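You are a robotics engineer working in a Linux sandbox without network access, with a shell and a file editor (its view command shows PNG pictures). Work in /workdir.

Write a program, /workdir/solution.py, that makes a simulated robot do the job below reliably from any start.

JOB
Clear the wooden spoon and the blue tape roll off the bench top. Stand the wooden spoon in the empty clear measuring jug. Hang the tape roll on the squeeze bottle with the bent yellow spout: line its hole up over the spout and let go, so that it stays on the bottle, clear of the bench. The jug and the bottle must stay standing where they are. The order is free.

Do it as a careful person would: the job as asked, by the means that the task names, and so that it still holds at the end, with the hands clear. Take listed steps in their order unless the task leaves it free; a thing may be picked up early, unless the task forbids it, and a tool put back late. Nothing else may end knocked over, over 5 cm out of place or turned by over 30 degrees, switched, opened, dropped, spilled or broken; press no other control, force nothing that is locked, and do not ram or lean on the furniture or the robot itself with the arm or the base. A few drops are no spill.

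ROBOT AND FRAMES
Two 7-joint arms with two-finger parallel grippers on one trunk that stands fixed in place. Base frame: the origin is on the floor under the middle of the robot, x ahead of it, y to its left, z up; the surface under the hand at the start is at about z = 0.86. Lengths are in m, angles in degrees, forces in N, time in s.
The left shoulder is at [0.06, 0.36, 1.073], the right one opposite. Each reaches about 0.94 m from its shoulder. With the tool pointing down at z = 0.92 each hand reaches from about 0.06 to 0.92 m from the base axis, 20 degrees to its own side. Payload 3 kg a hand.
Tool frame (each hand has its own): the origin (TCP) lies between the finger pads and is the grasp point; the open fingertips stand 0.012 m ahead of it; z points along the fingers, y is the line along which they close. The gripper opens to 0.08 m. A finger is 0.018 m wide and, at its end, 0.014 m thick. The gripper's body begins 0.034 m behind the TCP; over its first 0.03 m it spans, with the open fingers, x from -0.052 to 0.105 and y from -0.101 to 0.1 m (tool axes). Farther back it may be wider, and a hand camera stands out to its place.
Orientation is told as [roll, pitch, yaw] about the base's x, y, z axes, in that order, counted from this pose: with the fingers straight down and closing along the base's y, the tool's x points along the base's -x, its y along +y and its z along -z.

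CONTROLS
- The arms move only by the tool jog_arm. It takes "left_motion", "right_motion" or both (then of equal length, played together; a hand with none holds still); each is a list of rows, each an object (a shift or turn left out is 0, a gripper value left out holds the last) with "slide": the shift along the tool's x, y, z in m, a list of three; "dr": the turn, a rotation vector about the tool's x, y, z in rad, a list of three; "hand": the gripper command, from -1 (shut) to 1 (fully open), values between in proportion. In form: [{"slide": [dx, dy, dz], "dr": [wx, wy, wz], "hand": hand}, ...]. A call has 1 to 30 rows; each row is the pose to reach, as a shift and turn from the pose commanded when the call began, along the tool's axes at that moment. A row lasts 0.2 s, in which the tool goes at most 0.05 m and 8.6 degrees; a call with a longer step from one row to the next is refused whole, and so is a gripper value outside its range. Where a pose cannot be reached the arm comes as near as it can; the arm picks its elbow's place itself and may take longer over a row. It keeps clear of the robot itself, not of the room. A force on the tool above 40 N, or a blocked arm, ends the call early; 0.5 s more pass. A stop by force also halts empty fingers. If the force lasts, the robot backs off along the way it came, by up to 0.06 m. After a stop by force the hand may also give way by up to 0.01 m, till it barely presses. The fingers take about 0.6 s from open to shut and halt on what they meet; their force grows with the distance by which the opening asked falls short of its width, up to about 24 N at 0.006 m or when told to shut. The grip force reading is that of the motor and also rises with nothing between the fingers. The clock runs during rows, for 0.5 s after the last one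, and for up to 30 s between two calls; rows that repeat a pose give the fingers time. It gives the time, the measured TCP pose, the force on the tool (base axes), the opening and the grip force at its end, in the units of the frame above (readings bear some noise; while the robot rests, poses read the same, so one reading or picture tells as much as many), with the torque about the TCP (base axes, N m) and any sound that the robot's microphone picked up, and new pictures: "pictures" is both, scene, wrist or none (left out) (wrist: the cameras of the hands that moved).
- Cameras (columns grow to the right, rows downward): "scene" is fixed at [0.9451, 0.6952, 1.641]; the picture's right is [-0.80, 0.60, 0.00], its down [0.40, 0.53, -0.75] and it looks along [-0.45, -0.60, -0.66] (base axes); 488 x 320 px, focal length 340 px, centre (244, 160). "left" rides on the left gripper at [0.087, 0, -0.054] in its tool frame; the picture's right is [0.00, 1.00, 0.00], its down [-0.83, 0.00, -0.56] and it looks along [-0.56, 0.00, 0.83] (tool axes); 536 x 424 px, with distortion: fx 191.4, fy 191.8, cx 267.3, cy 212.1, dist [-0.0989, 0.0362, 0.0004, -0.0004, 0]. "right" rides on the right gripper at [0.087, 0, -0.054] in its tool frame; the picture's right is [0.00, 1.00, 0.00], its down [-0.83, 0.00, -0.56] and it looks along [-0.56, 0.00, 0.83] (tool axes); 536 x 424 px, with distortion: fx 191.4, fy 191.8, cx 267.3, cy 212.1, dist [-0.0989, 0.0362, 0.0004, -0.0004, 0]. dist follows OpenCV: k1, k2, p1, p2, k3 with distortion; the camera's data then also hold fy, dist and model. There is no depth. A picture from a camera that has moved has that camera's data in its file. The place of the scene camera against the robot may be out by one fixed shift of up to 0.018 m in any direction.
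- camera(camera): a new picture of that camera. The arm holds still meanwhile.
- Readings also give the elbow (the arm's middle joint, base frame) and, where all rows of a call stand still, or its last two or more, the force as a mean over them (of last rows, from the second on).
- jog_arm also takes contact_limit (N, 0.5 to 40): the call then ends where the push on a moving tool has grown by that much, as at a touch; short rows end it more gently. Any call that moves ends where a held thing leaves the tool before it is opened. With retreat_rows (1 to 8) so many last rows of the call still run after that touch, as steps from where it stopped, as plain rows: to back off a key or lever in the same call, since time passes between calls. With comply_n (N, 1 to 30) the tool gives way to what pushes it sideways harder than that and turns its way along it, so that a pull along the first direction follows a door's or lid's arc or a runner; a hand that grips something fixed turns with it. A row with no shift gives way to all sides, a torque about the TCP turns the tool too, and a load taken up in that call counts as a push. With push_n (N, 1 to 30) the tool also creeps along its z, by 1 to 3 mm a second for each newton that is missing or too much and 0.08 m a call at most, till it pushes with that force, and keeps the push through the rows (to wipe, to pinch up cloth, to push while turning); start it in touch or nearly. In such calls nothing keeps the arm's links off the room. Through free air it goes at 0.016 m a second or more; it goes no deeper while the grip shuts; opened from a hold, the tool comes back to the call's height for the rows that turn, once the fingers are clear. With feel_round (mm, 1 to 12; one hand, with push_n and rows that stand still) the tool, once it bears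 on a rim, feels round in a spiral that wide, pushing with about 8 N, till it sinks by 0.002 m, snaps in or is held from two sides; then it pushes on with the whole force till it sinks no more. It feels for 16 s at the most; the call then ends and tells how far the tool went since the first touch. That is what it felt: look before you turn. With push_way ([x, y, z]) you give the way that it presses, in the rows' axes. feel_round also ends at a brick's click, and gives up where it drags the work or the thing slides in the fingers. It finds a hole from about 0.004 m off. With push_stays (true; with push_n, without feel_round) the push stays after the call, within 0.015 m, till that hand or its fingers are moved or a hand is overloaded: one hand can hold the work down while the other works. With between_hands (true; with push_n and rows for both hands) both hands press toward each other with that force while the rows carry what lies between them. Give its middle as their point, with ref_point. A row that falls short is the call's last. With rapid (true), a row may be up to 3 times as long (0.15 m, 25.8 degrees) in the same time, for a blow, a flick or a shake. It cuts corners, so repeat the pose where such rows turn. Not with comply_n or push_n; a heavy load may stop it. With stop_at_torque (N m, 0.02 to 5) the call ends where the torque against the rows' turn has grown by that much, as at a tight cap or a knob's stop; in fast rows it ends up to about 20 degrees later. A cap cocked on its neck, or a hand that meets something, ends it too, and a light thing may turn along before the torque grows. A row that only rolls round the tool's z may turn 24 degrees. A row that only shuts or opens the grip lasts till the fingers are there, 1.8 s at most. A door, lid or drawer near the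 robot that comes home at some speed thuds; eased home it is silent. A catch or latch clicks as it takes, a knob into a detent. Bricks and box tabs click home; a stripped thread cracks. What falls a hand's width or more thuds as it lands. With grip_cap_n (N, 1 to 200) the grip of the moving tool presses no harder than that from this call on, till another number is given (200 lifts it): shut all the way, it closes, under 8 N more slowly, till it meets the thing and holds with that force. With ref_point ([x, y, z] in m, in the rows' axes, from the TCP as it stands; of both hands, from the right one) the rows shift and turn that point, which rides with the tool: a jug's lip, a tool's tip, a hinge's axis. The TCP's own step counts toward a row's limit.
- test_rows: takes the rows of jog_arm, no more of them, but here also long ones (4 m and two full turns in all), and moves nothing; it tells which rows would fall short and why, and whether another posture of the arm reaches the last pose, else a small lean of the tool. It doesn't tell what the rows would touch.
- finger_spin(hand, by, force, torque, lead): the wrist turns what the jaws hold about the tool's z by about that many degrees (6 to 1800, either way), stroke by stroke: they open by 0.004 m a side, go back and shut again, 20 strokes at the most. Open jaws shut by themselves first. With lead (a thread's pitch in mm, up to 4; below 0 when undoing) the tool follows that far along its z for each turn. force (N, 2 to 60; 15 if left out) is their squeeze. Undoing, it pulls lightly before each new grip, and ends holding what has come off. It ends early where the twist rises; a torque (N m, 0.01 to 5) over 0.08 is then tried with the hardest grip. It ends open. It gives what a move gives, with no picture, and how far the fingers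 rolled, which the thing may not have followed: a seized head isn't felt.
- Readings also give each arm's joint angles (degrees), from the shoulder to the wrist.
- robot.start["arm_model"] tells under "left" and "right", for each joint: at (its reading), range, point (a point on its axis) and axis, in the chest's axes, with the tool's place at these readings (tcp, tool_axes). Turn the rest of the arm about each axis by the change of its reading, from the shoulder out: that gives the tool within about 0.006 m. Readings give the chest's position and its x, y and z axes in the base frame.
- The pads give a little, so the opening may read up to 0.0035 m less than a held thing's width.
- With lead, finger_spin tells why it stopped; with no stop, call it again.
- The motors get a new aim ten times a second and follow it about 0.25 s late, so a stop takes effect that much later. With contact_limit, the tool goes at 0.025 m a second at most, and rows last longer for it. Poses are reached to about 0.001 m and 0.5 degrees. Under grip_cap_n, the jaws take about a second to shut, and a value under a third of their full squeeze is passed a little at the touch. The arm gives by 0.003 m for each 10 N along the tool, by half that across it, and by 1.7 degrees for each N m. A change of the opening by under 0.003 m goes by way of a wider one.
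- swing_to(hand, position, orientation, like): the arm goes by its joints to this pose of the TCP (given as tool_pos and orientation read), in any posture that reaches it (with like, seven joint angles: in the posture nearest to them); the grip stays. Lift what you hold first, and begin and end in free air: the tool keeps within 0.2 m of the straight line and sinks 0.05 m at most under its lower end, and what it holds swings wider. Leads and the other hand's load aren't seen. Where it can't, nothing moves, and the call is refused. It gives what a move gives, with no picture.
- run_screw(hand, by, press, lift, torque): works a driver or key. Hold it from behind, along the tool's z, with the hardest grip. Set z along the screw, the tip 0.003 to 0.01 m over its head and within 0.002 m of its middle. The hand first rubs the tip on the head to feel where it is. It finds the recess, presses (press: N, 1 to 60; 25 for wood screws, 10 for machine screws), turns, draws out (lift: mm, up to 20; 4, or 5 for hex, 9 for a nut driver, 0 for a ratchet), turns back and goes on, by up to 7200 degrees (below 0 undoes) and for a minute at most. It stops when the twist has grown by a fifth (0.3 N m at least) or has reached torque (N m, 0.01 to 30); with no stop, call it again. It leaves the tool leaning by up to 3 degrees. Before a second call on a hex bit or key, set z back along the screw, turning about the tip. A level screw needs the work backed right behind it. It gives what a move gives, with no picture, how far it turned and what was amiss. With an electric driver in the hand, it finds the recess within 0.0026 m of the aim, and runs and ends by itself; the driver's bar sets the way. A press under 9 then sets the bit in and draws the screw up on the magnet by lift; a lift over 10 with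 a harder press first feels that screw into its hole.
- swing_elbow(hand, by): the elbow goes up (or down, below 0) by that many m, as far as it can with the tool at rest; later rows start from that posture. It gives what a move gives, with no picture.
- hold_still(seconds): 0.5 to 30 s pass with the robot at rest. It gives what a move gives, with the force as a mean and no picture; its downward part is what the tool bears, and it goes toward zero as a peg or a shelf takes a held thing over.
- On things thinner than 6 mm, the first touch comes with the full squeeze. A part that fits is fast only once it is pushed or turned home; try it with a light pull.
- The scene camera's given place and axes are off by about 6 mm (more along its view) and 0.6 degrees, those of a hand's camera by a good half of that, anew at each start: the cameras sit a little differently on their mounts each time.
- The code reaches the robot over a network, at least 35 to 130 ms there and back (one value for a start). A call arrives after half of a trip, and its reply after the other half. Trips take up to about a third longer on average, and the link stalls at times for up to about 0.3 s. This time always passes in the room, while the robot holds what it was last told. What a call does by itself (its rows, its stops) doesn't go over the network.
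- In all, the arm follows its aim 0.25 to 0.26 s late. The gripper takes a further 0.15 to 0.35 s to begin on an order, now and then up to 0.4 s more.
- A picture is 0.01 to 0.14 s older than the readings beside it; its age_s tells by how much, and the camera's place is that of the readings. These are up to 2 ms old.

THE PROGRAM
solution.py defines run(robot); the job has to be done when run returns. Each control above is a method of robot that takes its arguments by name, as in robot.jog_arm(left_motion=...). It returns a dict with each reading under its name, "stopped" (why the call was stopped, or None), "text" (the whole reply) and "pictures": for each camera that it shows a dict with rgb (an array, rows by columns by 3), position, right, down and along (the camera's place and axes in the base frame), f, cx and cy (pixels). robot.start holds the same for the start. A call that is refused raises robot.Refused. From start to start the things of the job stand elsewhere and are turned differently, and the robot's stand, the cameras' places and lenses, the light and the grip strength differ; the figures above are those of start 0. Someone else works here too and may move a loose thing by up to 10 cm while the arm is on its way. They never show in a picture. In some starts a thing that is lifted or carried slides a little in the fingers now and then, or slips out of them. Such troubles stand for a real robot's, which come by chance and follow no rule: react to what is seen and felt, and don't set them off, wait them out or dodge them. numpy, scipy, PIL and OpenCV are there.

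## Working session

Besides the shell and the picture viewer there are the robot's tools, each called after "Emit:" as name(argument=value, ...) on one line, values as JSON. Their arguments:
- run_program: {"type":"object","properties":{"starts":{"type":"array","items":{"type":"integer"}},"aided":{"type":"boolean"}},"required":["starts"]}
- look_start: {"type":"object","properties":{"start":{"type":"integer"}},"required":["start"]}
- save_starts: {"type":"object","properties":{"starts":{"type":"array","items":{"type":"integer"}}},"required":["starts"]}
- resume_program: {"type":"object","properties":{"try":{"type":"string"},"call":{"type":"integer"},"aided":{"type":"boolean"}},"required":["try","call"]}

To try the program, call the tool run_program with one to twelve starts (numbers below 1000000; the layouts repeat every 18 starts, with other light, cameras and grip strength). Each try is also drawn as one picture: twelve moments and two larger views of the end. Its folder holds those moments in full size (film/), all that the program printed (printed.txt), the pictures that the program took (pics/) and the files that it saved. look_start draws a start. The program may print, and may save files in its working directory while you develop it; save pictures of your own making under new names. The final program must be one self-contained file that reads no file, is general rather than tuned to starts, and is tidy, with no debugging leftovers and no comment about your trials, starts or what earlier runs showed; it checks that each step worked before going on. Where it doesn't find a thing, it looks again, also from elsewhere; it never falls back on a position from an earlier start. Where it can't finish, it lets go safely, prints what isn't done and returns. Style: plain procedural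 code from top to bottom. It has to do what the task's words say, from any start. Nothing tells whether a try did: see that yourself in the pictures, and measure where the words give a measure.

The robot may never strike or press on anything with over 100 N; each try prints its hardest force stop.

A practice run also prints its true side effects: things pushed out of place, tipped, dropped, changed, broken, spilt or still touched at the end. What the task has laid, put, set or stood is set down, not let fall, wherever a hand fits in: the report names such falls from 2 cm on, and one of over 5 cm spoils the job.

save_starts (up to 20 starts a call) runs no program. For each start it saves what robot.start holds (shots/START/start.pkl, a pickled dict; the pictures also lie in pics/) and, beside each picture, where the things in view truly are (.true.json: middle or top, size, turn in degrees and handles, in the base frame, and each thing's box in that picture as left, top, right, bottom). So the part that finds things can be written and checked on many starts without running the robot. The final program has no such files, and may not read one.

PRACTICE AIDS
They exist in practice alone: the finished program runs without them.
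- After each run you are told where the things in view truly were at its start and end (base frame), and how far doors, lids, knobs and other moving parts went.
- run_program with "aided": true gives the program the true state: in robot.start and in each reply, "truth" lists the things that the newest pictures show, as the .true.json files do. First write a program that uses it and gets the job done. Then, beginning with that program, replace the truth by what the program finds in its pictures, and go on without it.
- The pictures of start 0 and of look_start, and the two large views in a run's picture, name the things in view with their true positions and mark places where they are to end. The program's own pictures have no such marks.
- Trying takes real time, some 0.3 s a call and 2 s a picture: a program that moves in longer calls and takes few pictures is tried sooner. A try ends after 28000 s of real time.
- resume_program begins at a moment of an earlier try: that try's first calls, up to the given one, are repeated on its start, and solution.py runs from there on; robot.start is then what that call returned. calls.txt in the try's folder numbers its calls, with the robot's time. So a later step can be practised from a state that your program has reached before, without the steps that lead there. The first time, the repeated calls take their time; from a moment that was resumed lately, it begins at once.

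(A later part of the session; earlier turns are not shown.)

Emit:
run_program(starts=[3000,3001,3002,3003,3004,3005,3006,3007,3008,3009,3010,3011])

```text
start 3000: the program ran to its end; ended at 219 s after 92 calls; force stops 0; side effects: none; picture: runs/042_start3000/film.png
truly, at the start (base frame, m): wooden spoon middle [0.648, -0.013, 0.868], turned -51.0 degrees; cloudy jug top [0.518, -0.356, 0.864], turned 155.0 degrees; masking tape roll middle [0.697, 0.393, 0.869], turned 9.0 degrees; wash bottle middle [0.557, 0.195, 0.965], turned 54.0 degrees; cloudy measuring jug middle [0.53, -0.362, 0.915], turned 155.0 degrees
truly, at the end (base frame, m): wooden spoon middle [0.499, -0.304, 0.982], turned -71.0 degrees; masking tape roll middle [0.556, 0.193, 1.004], turned -125.0 degrees; wash bottle middle [0.557, 0.195, 0.965], turned 54.0 degrees
truly, parts that move: upright clamp handle slides from 0 (shut) to -43 (open) mm: 0 at the start, 0 to 0 on the way, 0 at the end; upright clamp screw turns from 0 (shut) to 3700 (open) degrees: 7.3 at the start, 7.3 to 7.3 on the way, 7.3 at the end; upright clamp pad slides from -58 (shut) to 42 (open) mm: 0.1 at the start, 0.1 to 0.1 on the way, 0.1 at the end; dispenser trigger turns from 0 (shut) to 8 (open) degrees: -0 at the start, -0 to -0 on the way, -0 at the end; upper belt switch turns from -50 (shut) to 50 (open) degrees: 0 at the start, 0 to 0 on the way, 0 at the end; lower belt switch turns from -50 (shut) to 50 (open) degrees: 0 at the start, 0 to 0 on the way, 0 at the end; belt speed switch turns from -45 (shut) to 45 (open) degrees: -45 at the start, -45 to -45 on the way, -45 at the end; middle clamp screw turns from 0 (shut) to 3700 (open) degrees: 7.3 at the start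, 7.3 to 7.3 on the way, 7.3 at the end
Done: the spoon is at the jug. @92
Done: the tape is at the bottle. @92

start 3001: the program ran to its end; ended at 216 s after 89 calls; force stops 0; side effects: none; picture: runs/042_start3001/film.png
truly, at the start (base frame, m): wooden spoon middle [0.681, 0.027, 0.868], turned 15.0 degrees; cloudy jug top [0.628, -0.144, 0.864], turned 89.0 degrees; masking tape roll middle [0.883, 0.249, 0.869], turned 32.0 degrees; wash bottle middle [0.673, 0.337, 0.965], turned 40.0 degrees; cloudy measuring jug middle [0.628, -0.157, 0.915], turned 89.0 degrees
truly, at the end (base frame, m): wooden spoon middle [0.589, -0.105, 0.982], turned -45.0 degrees; cloudy jug top [0.628, -0.144, 0.864], turned 89.0 degrees; masking tape roll middle [0.67, 0.338, 1.004], turned -87.0 degrees; wash bottle middle [0.673, 0.337, 0.965], turned 40.0 degrees
truly, parts that move: upright clamp handle slides from 0 (shut) to -43 (open) mm: 0 at the start, 0 to 0 on the way, 0 at the end; upright clamp screw turns from 0 (shut) to 3700 (open) degrees: 7.3 at the start, 7.3 to 7.3 on the way, 7.3 at the end; upper belt switch turns from -50 (shut) to 50 (open) degrees: 0 at the start, 0 to 0 on the way, 0 at the end; lower belt switch turns from -50 (shut) to 50 (open) degrees: 0 at the start, 0 to 0 on the way, 0 at the end; belt speed switch turns from -45 (shut) to 45 (open) degrees: -45 at the start, -45 to -45 on the way, -45 at the end; upright clamp pad slides from -58 (shut) to 42 (open) mm: 0.1 at the start, 0.1 to 0.1 on the way, 0.1 at the end; middle clamp screw turns from 0 (shut) to 3700 (open) degrees: 7.3 at the start, 7.3 to 7.3 on the way, 7.3 at the end; dispenser trigger turns from 0 (shut) to 8 (open) degrees: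 -0 at the start, -0 to -0 on the way, -0 at the end
Done: the spoon is at the jug. @89
Done: the tape is at the bottle. @89

start 3002: the program ran to its end; ended at 210 s after 87 calls; force stops 0; side effects: none; picture: runs/042_start3002/film.png
truly, at the start (base frame, m): wooden spoon middle [0.536, -0.118, 0.868], turned 136.0 degrees; cloudy jug top [0.583, -0.375, 0.864], turned -34.0 degrees; masking tape roll middle [0.673, 0.208, 0.869], turned -7.0 degrees; wash bottle middle [0.521, 0.346, 0.965], turned -45.0 degrees; cloudy measuring jug middle [0.572, -0.368, 0.915], turned -34.0 degrees; upright clamp handle middle [0.857, 0.069, 1.062], slid to 0.0 (shut 0.0, open -0.043); upright clamp screw middle [0.868, 0.068, 0.986], turned to 7.3 degrees (shut 0.0, open 3700.0); dispenser trigger middle [0.987, -0.17, 1.057], turned to -0.0 degrees (shut 0.0, open 8.0)
truly, at the end (base frame, m): wooden spoon middle [0.554, -0.421, 0.982], turned 57.0 degrees; cloudy jug top [0.583, -0.375, 0.864], turned -34.0 degrees; masking tape roll middle [0.52, 0.348, 1.004], turned -80.0 degrees; wash bottle middle [0.521, 0.346, 0.965], turned -45.0 degrees
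truly, parts that move: upright clamp handle slides from 0 (shut) to -43 (open) mm: 0 at the start, 0 to 0 on the way, 0 at the end; upright clamp screw turns from 0 (shut) to 3700 (open) degrees: 7.3 at the start, 7.3 to 7.3 on the way, 7.3 at the end; dispenser trigger turns from 0 (shut) to 8 (open) degrees: -0 at the start, -0 to -0 on the way, -0 at the end; upright clamp pad slides from -58 (shut) to 42 (open) mm: 0.1 at the start, 0.1 to 0.1 on the way, 0.1 at the end; upper belt switch turns from -50 (shut) to 50 (open) degrees: 0 at the start, 0 to 0 on the way, 0 at the end; lower belt switch turns from -50 (shut) to 50 (open) degrees: 0 at the start, 0 to 0 on the way, 0 at the end; belt speed switch turns from -45 (shut) to 45 (open) degrees: -45 at the start, -45 to -45 on the way, -45 at the end; middle clamp screw turns from 0 (shut) to 3700 (open) degrees: 7.3 at the start, 7.3 to 7.3 on the way, 7.3 at the end
Done: the spoon is at the jug. @87
Done: the tape is at the bottle. @87

start 3003: the program ran to its end; ended at 209 s after 89 calls; force stops 0; side effects: none; picture: runs/042_start3003/film.png
truly, at the start (base frame, m): wooden spoon middle [0.61, 0.002, 0.868], turned -33.0 degrees; cloudy jug top [0.574, -0.263, 0.864], turned -70.0 degrees; masking tape roll middle [0.808, 0.465, 0.869], turned -53.0 degrees; wash bottle middle [0.598, 0.269, 0.965], turned -154.0 degrees; cloudy measuring jug middle [0.569, -0.251, 0.915], turned -70.0 degrees; upright clamp handle middle [0.907, 0.069, 1.062], slid to 0.0 (shut 0.0, open -0.043)
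truly, at the end (base frame, m): wooden spoon middle [0.532, -0.229, 0.983], turned -39.0 degrees; masking tape roll middle [0.599, 0.271, 1.004], turned 175.0 degrees; wash bottle middle [0.598, 0.269, 0.965], turned -154.0 degrees
truly, parts that move: upright clamp handle slides from 0 (shut) to -43 (open) mm: 0 at the start, 0 to 0 on the way, 0 at the end; upright clamp screw turns from 0 (shut) to 3700 (open) degrees: 7.3 at the start, 7.3 to 7.3 on the way, 7.3 at the end; upright clamp pad slides from -58 (shut) to 42 (open) mm: 0.1 at the start, 0.1 to 0.1 on the way, 0.1 at the end; dispenser trigger turns from 0 (shut) to 8 (open) degrees: -0 at the start, -0 to -0 on the way, -0 at the end; upper belt switch turns from -50 (shut) to 50 (open) degrees: 0 at the start, 0 to 0 on the way, 0 at the end; lower belt switch turns from -50 (shut) to 50 (open) degrees: 0 at the start, 0 to 0 on the way, 0 at the end; belt speed switch turns from -45 (shut) to 45 (open) degrees: -45 at the start, -45 to -45 on the way, -45 at the end; middle clamp screw turns from 0 (shut) to 3700 (open) degrees: 7.3 at the start, 7.3 to 7.3 on the way, 7.3 at the end
Done: the spoon is at the jug. @89
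Done: the tape is at the bottle. @89

start 3004: the program ran to its end; ended at 276 s after 114 calls; force stops 0; side effects: none; picture: runs/042_start3004/film.png
truly, at the start (base frame, m): wooden spoon middle [0.619, 0.064, 0.868], turned -4.0 degrees; cloudy jug top [0.718, -0.347, 0.864], turned 52.0 degrees; masking tape roll middle [0.865, 0.418, 0.869], turned 70.0 degrees; wash bottle middle [0.666, 0.359, 0.965], turned 167.0 degrees; cloudy measuring jug middle [0.71, -0.358, 0.915], turned 52.0 degrees; upright clamp handle middle [0.957, 0.069, 1.062], slid to 0.0 (shut 0.0, open -0.043)
truly, at the end (base frame, m): wooden spoon middle [0.7, -0.296, 0.983], turned -71.0 degrees; masking tape roll middle [0.666, 0.359, 1.004], turned 180.0 degrees; wash bottle middle [0.666, 0.359, 0.965], turned 168.0 degrees
truly, parts that move: upright clamp handle slides from 0 (shut) to -43 (open) mm: 0 at the start, 0 to 0 on the way, 0 at the end; upright clamp screw turns from 0 (shut) to 3700 (open) degrees: 7.3 at the start, 7.3 to 7.3 on the way, 7.3 at the end; upper belt switch turns from -50 (shut) to 50 (open) degrees: 0 at the start, 0 to 0 on the way, 0 at the end; lower belt switch turns from -50 (shut) to 50 (open) degrees: 0 at the start, 0 to 0 on the way, 0 at the end; belt speed switch turns from -45 (shut) to 45 (open) degrees: -45 at the start, -45 to -45 on the way, -45 at the end; upright clamp pad slides from -58 (shut) to 42 (open) mm: 0.1 at the start, 0.1 to 0.1 on the way, 0.1 at the end; middle clamp screw turns from 0 (shut) to 3700 (open) degrees: 7.3 at the start, 7.3 to 7.3 on the way, 7.3 at the end; right clamp screw turns from 0 (shut) to 3700 (open) degrees: 7.3 at the start, 7.3 to 7.3 on the way, 7.3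 at the end
Setback: the spoon is not in the fingers @23
Done: the spoon is at the jug. @114
Done: the tape is at the bottle. @114

start 3005: the program ran to its end; ended at 210 s after 89 calls; force stops 0; side effects: none; picture: runs/042_start3005/film.png
truly, at the start (base frame, m): wooden spoon middle [0.6, -0.018, 0.868], turned 153.0 degrees; cloudy jug top [0.536, -0.191, 0.864], turned 0.0 degrees; masking tape roll middle [0.684, 0.416, 0.869], turned 122.0 degrees; wash bottle middle [0.571, 0.251, 0.965], turned 58.0 degrees; cloudy measuring jug middle [0.523, -0.191, 0.915], turned 0.0 degrees; upright clamp handle middle [0.907, 0.069, 1.062], slid to 0.0 (shut 0.0, open -0.043); upright clamp screw middle [0.918, 0.068, 0.986], turned to 7.3 degrees (shut 0.0, open 3700.0)
truly, at the end (base frame, m): wooden spoon middle [0.523, -0.244, 0.983], turned 75.0 degrees; cloudy jug top [0.536, -0.191, 0.864], turned 0.0 degrees; masking tape roll middle [0.567, 0.251, 1.004], turned -11.0 degrees; wash bottle middle [0.571, 0.251, 0.965], turned 58.0 degrees
truly, parts that move: upright clamp handle slides from 0 (shut) to -43 (open) mm: 0 at the start, 0 to 0 on the way, 0 at the end; upright clamp screw turns from 0 (shut) to 3700 (open) degrees: 7.3 at the start, 7.3 to 7.3 on the way, 7.3 at the end; upright clamp pad slides from -58 (shut) to 42 (open) mm: 0.1 at the start, 0.1 to 0.1 on the way, 0.1 at the end; dispenser trigger turns from 0 (shut) to 8 (open) degrees: -0 at the start, -0 to -0 on the way, -0 at the end; upper belt switch turns from -50 (shut) to 50 (open) degrees: 0 at the start, 0 to 0 on the way, 0 at the end; lower belt switch turns from -50 (shut) to 50 (open) degrees: 0 at the start, 0 to 0 on the way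, 0 at the end; belt speed switch turns from -45 (shut) to 45 (open) degrees: -45 at the start, -45 to -45 on the way, -45 at the end; middle clamp screw turns from 0 (shut) to 3700 (open) degrees: 7.3 at the start, 7.3 to 7.3 on the way, 7.3 at the end
Done: the spoon is at the jug. @89
Done: the tape is at the bottle. @89

start 3006: the program ran to its end; ended at 209 s after 88 calls; force stops 0; side effects: none; picture: runs/042_start3006/film.png
truly, at the start (base frame, m): wooden spoon middle [0.586, -0.191, 0.868], turned 11.0 degrees; cloudy jug top [0.621, -0.419, 0.864], turned -107.0 degrees; masking tape roll middle [0.638, 0.416, 0.869], turned -83.0 degrees; wash bottle middle [0.575, 0.171, 0.965], turned 80.0 degrees; cloudy measuring jug middle [0.625, -0.406, 0.915], turned -107.0 degrees; upright clamp handle middle [0.907, 0.069, 1.062], slid to 0.0 (shut 0.0, open -0.043)
truly, at the end (base frame, m): wooden spoon middle [0.595, -0.371, 0.982], turned -63.0 degrees; masking tape roll middle [0.578, 0.171, 1.005], turned 175.0 degrees; wash bottle middle [0.575, 0.171, 0.965], turned 80.0 degrees
truly, parts that move: upright clamp handle slides from 0 (shut) to -43 (open) mm: 0 at the start, 0 to 0 on the way, 0 at the end; upright clamp screw turns from 0 (shut) to 3700 (open) degrees: 7.3 at the start, 7.3 to 7.3 on the way, 7.3 at the end; upright clamp pad slides from -58 (shut) to 42 (open) mm: 0.1 at the start, 0.1 to 0.1 on the way, 0.1 at the end; dispenser trigger turns from 0 (shut) to 8 (open) degrees: -0 at the start, -0 to -0 on the way, -0 at the end; upper belt switch turns from -50 (shut) to 50 (open) degrees: 0 at the start, 0 to 0 on the way, 0 at the end; lower belt switch turns from -50 (shut) to 50 (open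) degrees: 0 at the start, 0 to 0 on the way, 0 at the end; belt speed switch turns from -45 (shut) to 45 (open) degrees: -45 at the start, -45 to -45 on the way, -45 at the end; middle clamp screw turns from 0 (shut) to 3700 (open) degrees: 7.3 at the start, 7.3 to 7.3 on the way, 7.3 at the end
Done: the spoon is at the jug. @88
Done: the tape is at the bottle. @88

start 3007: the program ran to its end; ended at 284 s after 109 calls; force stops 0; side effects: none; picture: runs/042_start3007/film.png
truly, at the start (base frame, m): wooden spoon middle [0.783, -0.043, 0.868], turned -97.0 degrees; cloudy jug top [0.607, -0.212, 0.864], turned 15.0 degrees; masking tape roll middle [0.611, 0.215, 0.869], turned -138.0 degrees; wash bottle middle [0.779, 0.188, 0.965], turned -121.0 degrees; cloudy measuring jug middle [0.594, -0.215, 0.915], turned 15.0 degrees
truly, at the end (base frame, m): wooden spoon middle [0.65, -0.246, 0.983], turned 140.0 degrees; masking tape roll middle [0.78, 0.188, 1.004], turned 128.0 degrees; wash bottle middle [0.778, 0.188, 0.965], turned -121.0 degrees
truly, parts that move: upright clamp handle slides from 0 (shut) to -43 (open) mm: 0 at the start, 0 to 0 on the way, 0 at the end; upright clamp screw turns from 0 (shut) to 3700 (open) degrees: 7.3 at the start, 7.3 to 7.3 on the way, 7.3 at the end; upper belt switch turns from -50 (shut) to 50 (open) degrees: 0 at the start, 0 to 0 on the way, 0 at the end; lower belt switch turns from -50 (shut) to 50 (open) degrees: 0 at the start, 0 to 0 on the way, 0 at the end; belt speed switch turns from -45 (shut) to 45 (open) degrees: -45 at the start, -45 to -45 on the way, -45 at the end; upright clamp pad slides from -58 (shut) to 42 (open) mm: 0.1 at the start, 0.1 to 0.1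 on the way, 0.1 at the end; middle clamp screw turns from 0 (shut) to 3700 (open) degrees: 7.3 at the start, 7.3 to 7.3 on the way, 7.3 at the end; right clamp screw turns from 0 (shut) to 3700 (open) degrees: 7.3 at the start, 7.3 to 7.3 on the way, 7.3 at the end
Setback: the spoon has been moved @19
Done: the spoon is at the jug. @109
Done: the tape is at the bottle. @109

start 3008: the program ran to its end; ended at 272 s after 110 calls; force stops 0; side effects: none; picture: runs/042_start3008/film.png
truly, at the start (base frame, m): wooden spoon middle [0.49, -0.005, 0.868], turned -75.0 degrees; cloudy jug top [0.5, -0.417, 0.864], turned -17.0 degrees; masking tape roll middle [0.534, 0.344, 0.869], turned 104.0 degrees; wash bottle middle [0.641, 0.177, 0.965], turned -95.0 degrees; upright clamp handle middle [0.807, 0.069, 1.062], slid to 0.0 (shut 0.0, open -0.043); upright clamp screw middle [0.818, 0.068, 0.986], turned to 7.3 degrees (shut 0.0, open 3700.0); cloudy measuring jug middle [0.487, -0.413, 0.915], turned -17.0 degrees
truly, at the end (base frame, m): wooden spoon middle [0.468, -0.461, 0.983], turned 56.0 degrees; cloudy jug top [0.501, -0.417, 0.864], turned -17.0 degrees; masking tape roll middle [0.643, 0.178, 1.004], turned 40.0 degrees; wash bottle middle [0.641, 0.177, 0.965], turned -95.0 degrees; cloudy measuring jug middle [0.488, -0.413, 0.915], turned -17.0 degrees
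truly, parts that move: upright clamp handle slides from 0 (shut) to -43 (open) mm: 0 at the start, 0 to 0 on the way, 0 at the end; upright clamp screw turns from 0 (shut) to 3700 (open) degrees: 7.3 at the start, 7.3 to 7.3 on the way, 7.3 at the end; upright clamp pad slides from -58 (shut) to 42 (open) mm: 0.1 at the start, 0.1 to 0.1 on the way, 0.1 at the end; dispenser trigger turns from 0 (shut) to 8 (open) degrees: -0 at the start, -0 to -0 on the way, -0 at the end; upper belt switch turns from -50 (shut) to 50 (open) degrees: 0 at the start, 0 to 0 on the way, 0 at the end; lower belt switch turns from -50 (shut) to 50 (open) degrees: 0 at the start, 0 to 0 on the way, 0 at the end; belt speed switch turns from -45 (shut) to 45 (open) degrees: -45 at the start, -45 to -45 on the way, -45 at the end; middle clamp screw turns from 0 (shut) to 3700 (open) degrees: 7.3 at the start, 7.3 to 7.3 on the way, 7.3 at the end
Setback: the spoon has been moved @19
Done: the spoon is at the jug. @110
Done: the tape is at the bottle. @110

start 3009: the program ran to its end; ended at 211 s after 87 calls; force stops 0; side effects: none; picture: runs/042_start3009/film.png
truly, at the start (base frame, m): wooden spoon middle [0.636, -0.007, 0.868], turned -17.0 degrees; masking tape roll middle [0.693, 0.394, 0.869], turned -100.0 degrees; wash bottle middle [0.65, 0.164, 0.965], turned -67.0 degrees; upright clamp handle middle [0.907, 0.069, 1.062], slid to 0.0 (shut 0.0, open -0.043); cloudy measuring jug middle [0.608, -0.43, 0.915], turned 50.0 degrees; upright clamp screw middle [0.918, 0.068, 0.986], turned to 7.3 degrees (shut 0.0, open 3700.0)
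truly, at the end (base frame, m): wooden spoon middle [0.599, -0.369, 0.983], turned -71.0 degrees; masking tape roll middle [0.649, 0.164, 1.004], turned -138.0 degrees; wash bottle middle [0.65, 0.164, 0.965], turned -67.0 degrees
truly, parts that move: upright clamp handle slides from 0 (shut) to -43 (open) mm: 0 at the start, 0 to 0 on the way, 0 at the end; upright clamp screw turns from 0 (shut) to 3700 (open) degrees: 7.3 at the start, 7.3 to 7.3 on the way, 7.3 at the end; upright clamp pad slides from -58 (shut) to 42 (open) mm: 0.1 at the start, 0.1 to 0.1 on the way, 0.1 at the end; dispenser trigger turns from 0 (shut) to 8 (open) degrees: -0 at the start, -0 to -0 on the way, -0 at the end; upper belt switch turns from -50 (shut) to 50 (open) degrees: 0 at the start, 0 to 0 on the way, 0 at the end; lower belt switch turns from -50 (shut) to 50 (open) degrees: 0 at the start, 0 to 0 on the way, 0 at the end; belt speed switch turns from -45 (shut) to 45 (open) degrees: -45 at the start, -45 to -45 on the way, -45 at the end; middle clamp screw turns from 0 (shut) to 3700 (open) degrees: 7.3 at the start, 7.3 to 7.3 on the way, 7.3 at the end
Done: the spoon is at the jug. @87
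Done: the tape is at the bottle. @87

start 3010: the program ran to its end; ended at 214 s after 90 calls; force stops 0; side effects: none; picture: runs/042_start3010/film.png
truly, at the start (base frame, m): wooden spoon middle [0.717, -0.019, 0.868], turned -48.0 degrees; cloudy jug top [0.68, -0.431, 0.864], turned -31.0 degrees; masking tape roll middle [0.621, 0.449, 0.869], turned -155.0 degrees; wash bottle middle [0.57, 0.29, 0.965], turned 62.0 degrees; cloudy measuring jug middle [0.669, -0.424, 0.915], turned -31.0 degrees
truly, at the end (base frame, m): wooden spoon middle [0.657, -0.383, 0.983], turned -66.0 degrees; masking tape roll middle [0.569, 0.29, 1.004], turned 80.0 degrees; wash bottle middle [0.57, 0.29, 0.965], turned 62.0 degrees
truly, parts that move: upright clamp handle slides from 0 (shut) to -43 (open) mm: 0 at the start, 0 to 0 on the way, 0 at the end; upright clamp screw turns from 0 (shut) to 3700 (open) degrees: 7.3 at the start, 7.3 to 7.3 on the way, 7.3 at the end; upper belt switch turns from -50 (shut) to 50 (open) degrees: 0 at the start, 0 to 0 on the way, 0 at the end; lower belt switch turns from -50 (shut) to 50 (open) degrees: 0 at the start, 0 to 0 on the way, 0 at the end; belt speed switch turns from -45 (shut) to 45 (open) degrees: -45 at the start, -45 to -45 on the way, -45 at the end; upright clamp pad slides from -58 (shut) to 42 (open) mm: 0.1 at the start, 0.1 to 0.1 on the way, 0.1 at the end; middle clamp screw turns from 0 (shut) to 3700 (open) degrees: 7.3 at the start, 7.3 to 7.3 on the way, 7.3 at the end; right clamp screw turns from 0 (shut) to 3700 (open) degrees: 7.3 at the start, 7.3 to 7.3 on the way, 7.3 at the end
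Done: the spoon is at the jug. @90
Done: the tape is at the bottle. @90

start 3011: the program ran to its end; ended at 289 s after 113 calls; force stops 0; side effects: none; picture: runs/042_start3011/film.png
truly, at the start (base frame, m): wooden spoon middle [0.732, -0.047, 0.868], turned -91.0 degrees; cloudy jug top [0.575, -0.185, 0.864], turned 20.0 degrees; masking tape roll middle [0.743, 0.331, 0.869], turned -23.0 degrees; wash bottle middle [0.592, 0.005, 0.965], turned -108.0 degrees; cloudy measuring jug middle [0.563, -0.19, 0.915], turned 20.0 degrees
truly, at the end (base frame, m): wooden spoon middle [0.616, -0.221, 0.982], turned 140.0 degrees; cloudy jug top [0.575, -0.185, 0.864], turned 20.0 degrees; masking tape roll middle [0.595, 0.006, 1.004], turned -82.0 degrees; wash bottle middle [0.592, 0.005, 0.965], turned -108.0 degrees
truly, parts that move: upright clamp handle slides from 0 (shut) to -43 (open) mm: 0 at the start, 0 to 0 on the way, 0 at the end; upright clamp screw turns from 0 (shut) to 3700 (open) degrees: 7.3 at the start, 7.3 to 7.3 on the way, 7.3 at the end; upright clamp pad slides from -58 (shut) to 42 (open) mm: 0.1 at the start, 0.1 to 0.1 on the way, 0.1 at the end; dispenser trigger turns from 0 (shut) to 8 (open) degrees: -0 at the start, -0 to -0 on the way, -0 at the end; upper belt switch turns from -50 (shut) to 50 (open) degrees: 0 at the start, 0 to 0 on the way, 0 at the end; lower belt switch turns from -50 (shut) to 50 (open) degrees: 0 at the start, 0 to 0 on the way, 0 at the end; belt speed switch turns from -45 (shut) to 45 (open) degrees: -45 at the start, -45 to -45 on the way, -45 at the end; middle clamp screw turns from 0 (shut) to 3700 (open) degrees: 7.3 at the start, 7.3 to 7.3 on the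 way, 7.3 at the end
Done: the spoon is at the jug. @113
Done: the tape is at the bottle. @113
```

```bash
cd /workdir; OMP_NUM_THREADS=1 python3 dev/t25.py 042; grep -h "slide\|STOP" runs/042_start*/log.txt | cut -c1-100 | head -20; cat dev/t25.py
```

```text
STOP 23 57.6 stopped in row 9 (right hand): the held thing left the tool; the commanded pose is now 
slide cost 8.7 ('right', [0.04, 0.0, 0.014], [0.039, -0.039, 0.014])
slide cost 7.7 ('right', [0.105, -0.0, 0.014], [0.005, -0.029, 0.014])
import sys,glob,numpy as np
from PIL import Image,ImageDraw
ims=[]
for r in sorted(glob.glob(f'runs/{sys.argv[1]}_*')):
    im=Image.open(r+'/film.png').convert('RGB').crop((15,600,625,1000)).resize((488,320)); ImageDraw.Draw(im).text((4,4),r[5:],fill=(255,0,0)); ims.append(np.array(im))
while len(ims)%3: ims.append(0*ims[0])
Image.fromarray(np.vstack([np.hstack(ims[i:i+3]) for i in range(0,len(ims),3)])).save(f'pics/ends_{sys.argv[1]}.png')
```

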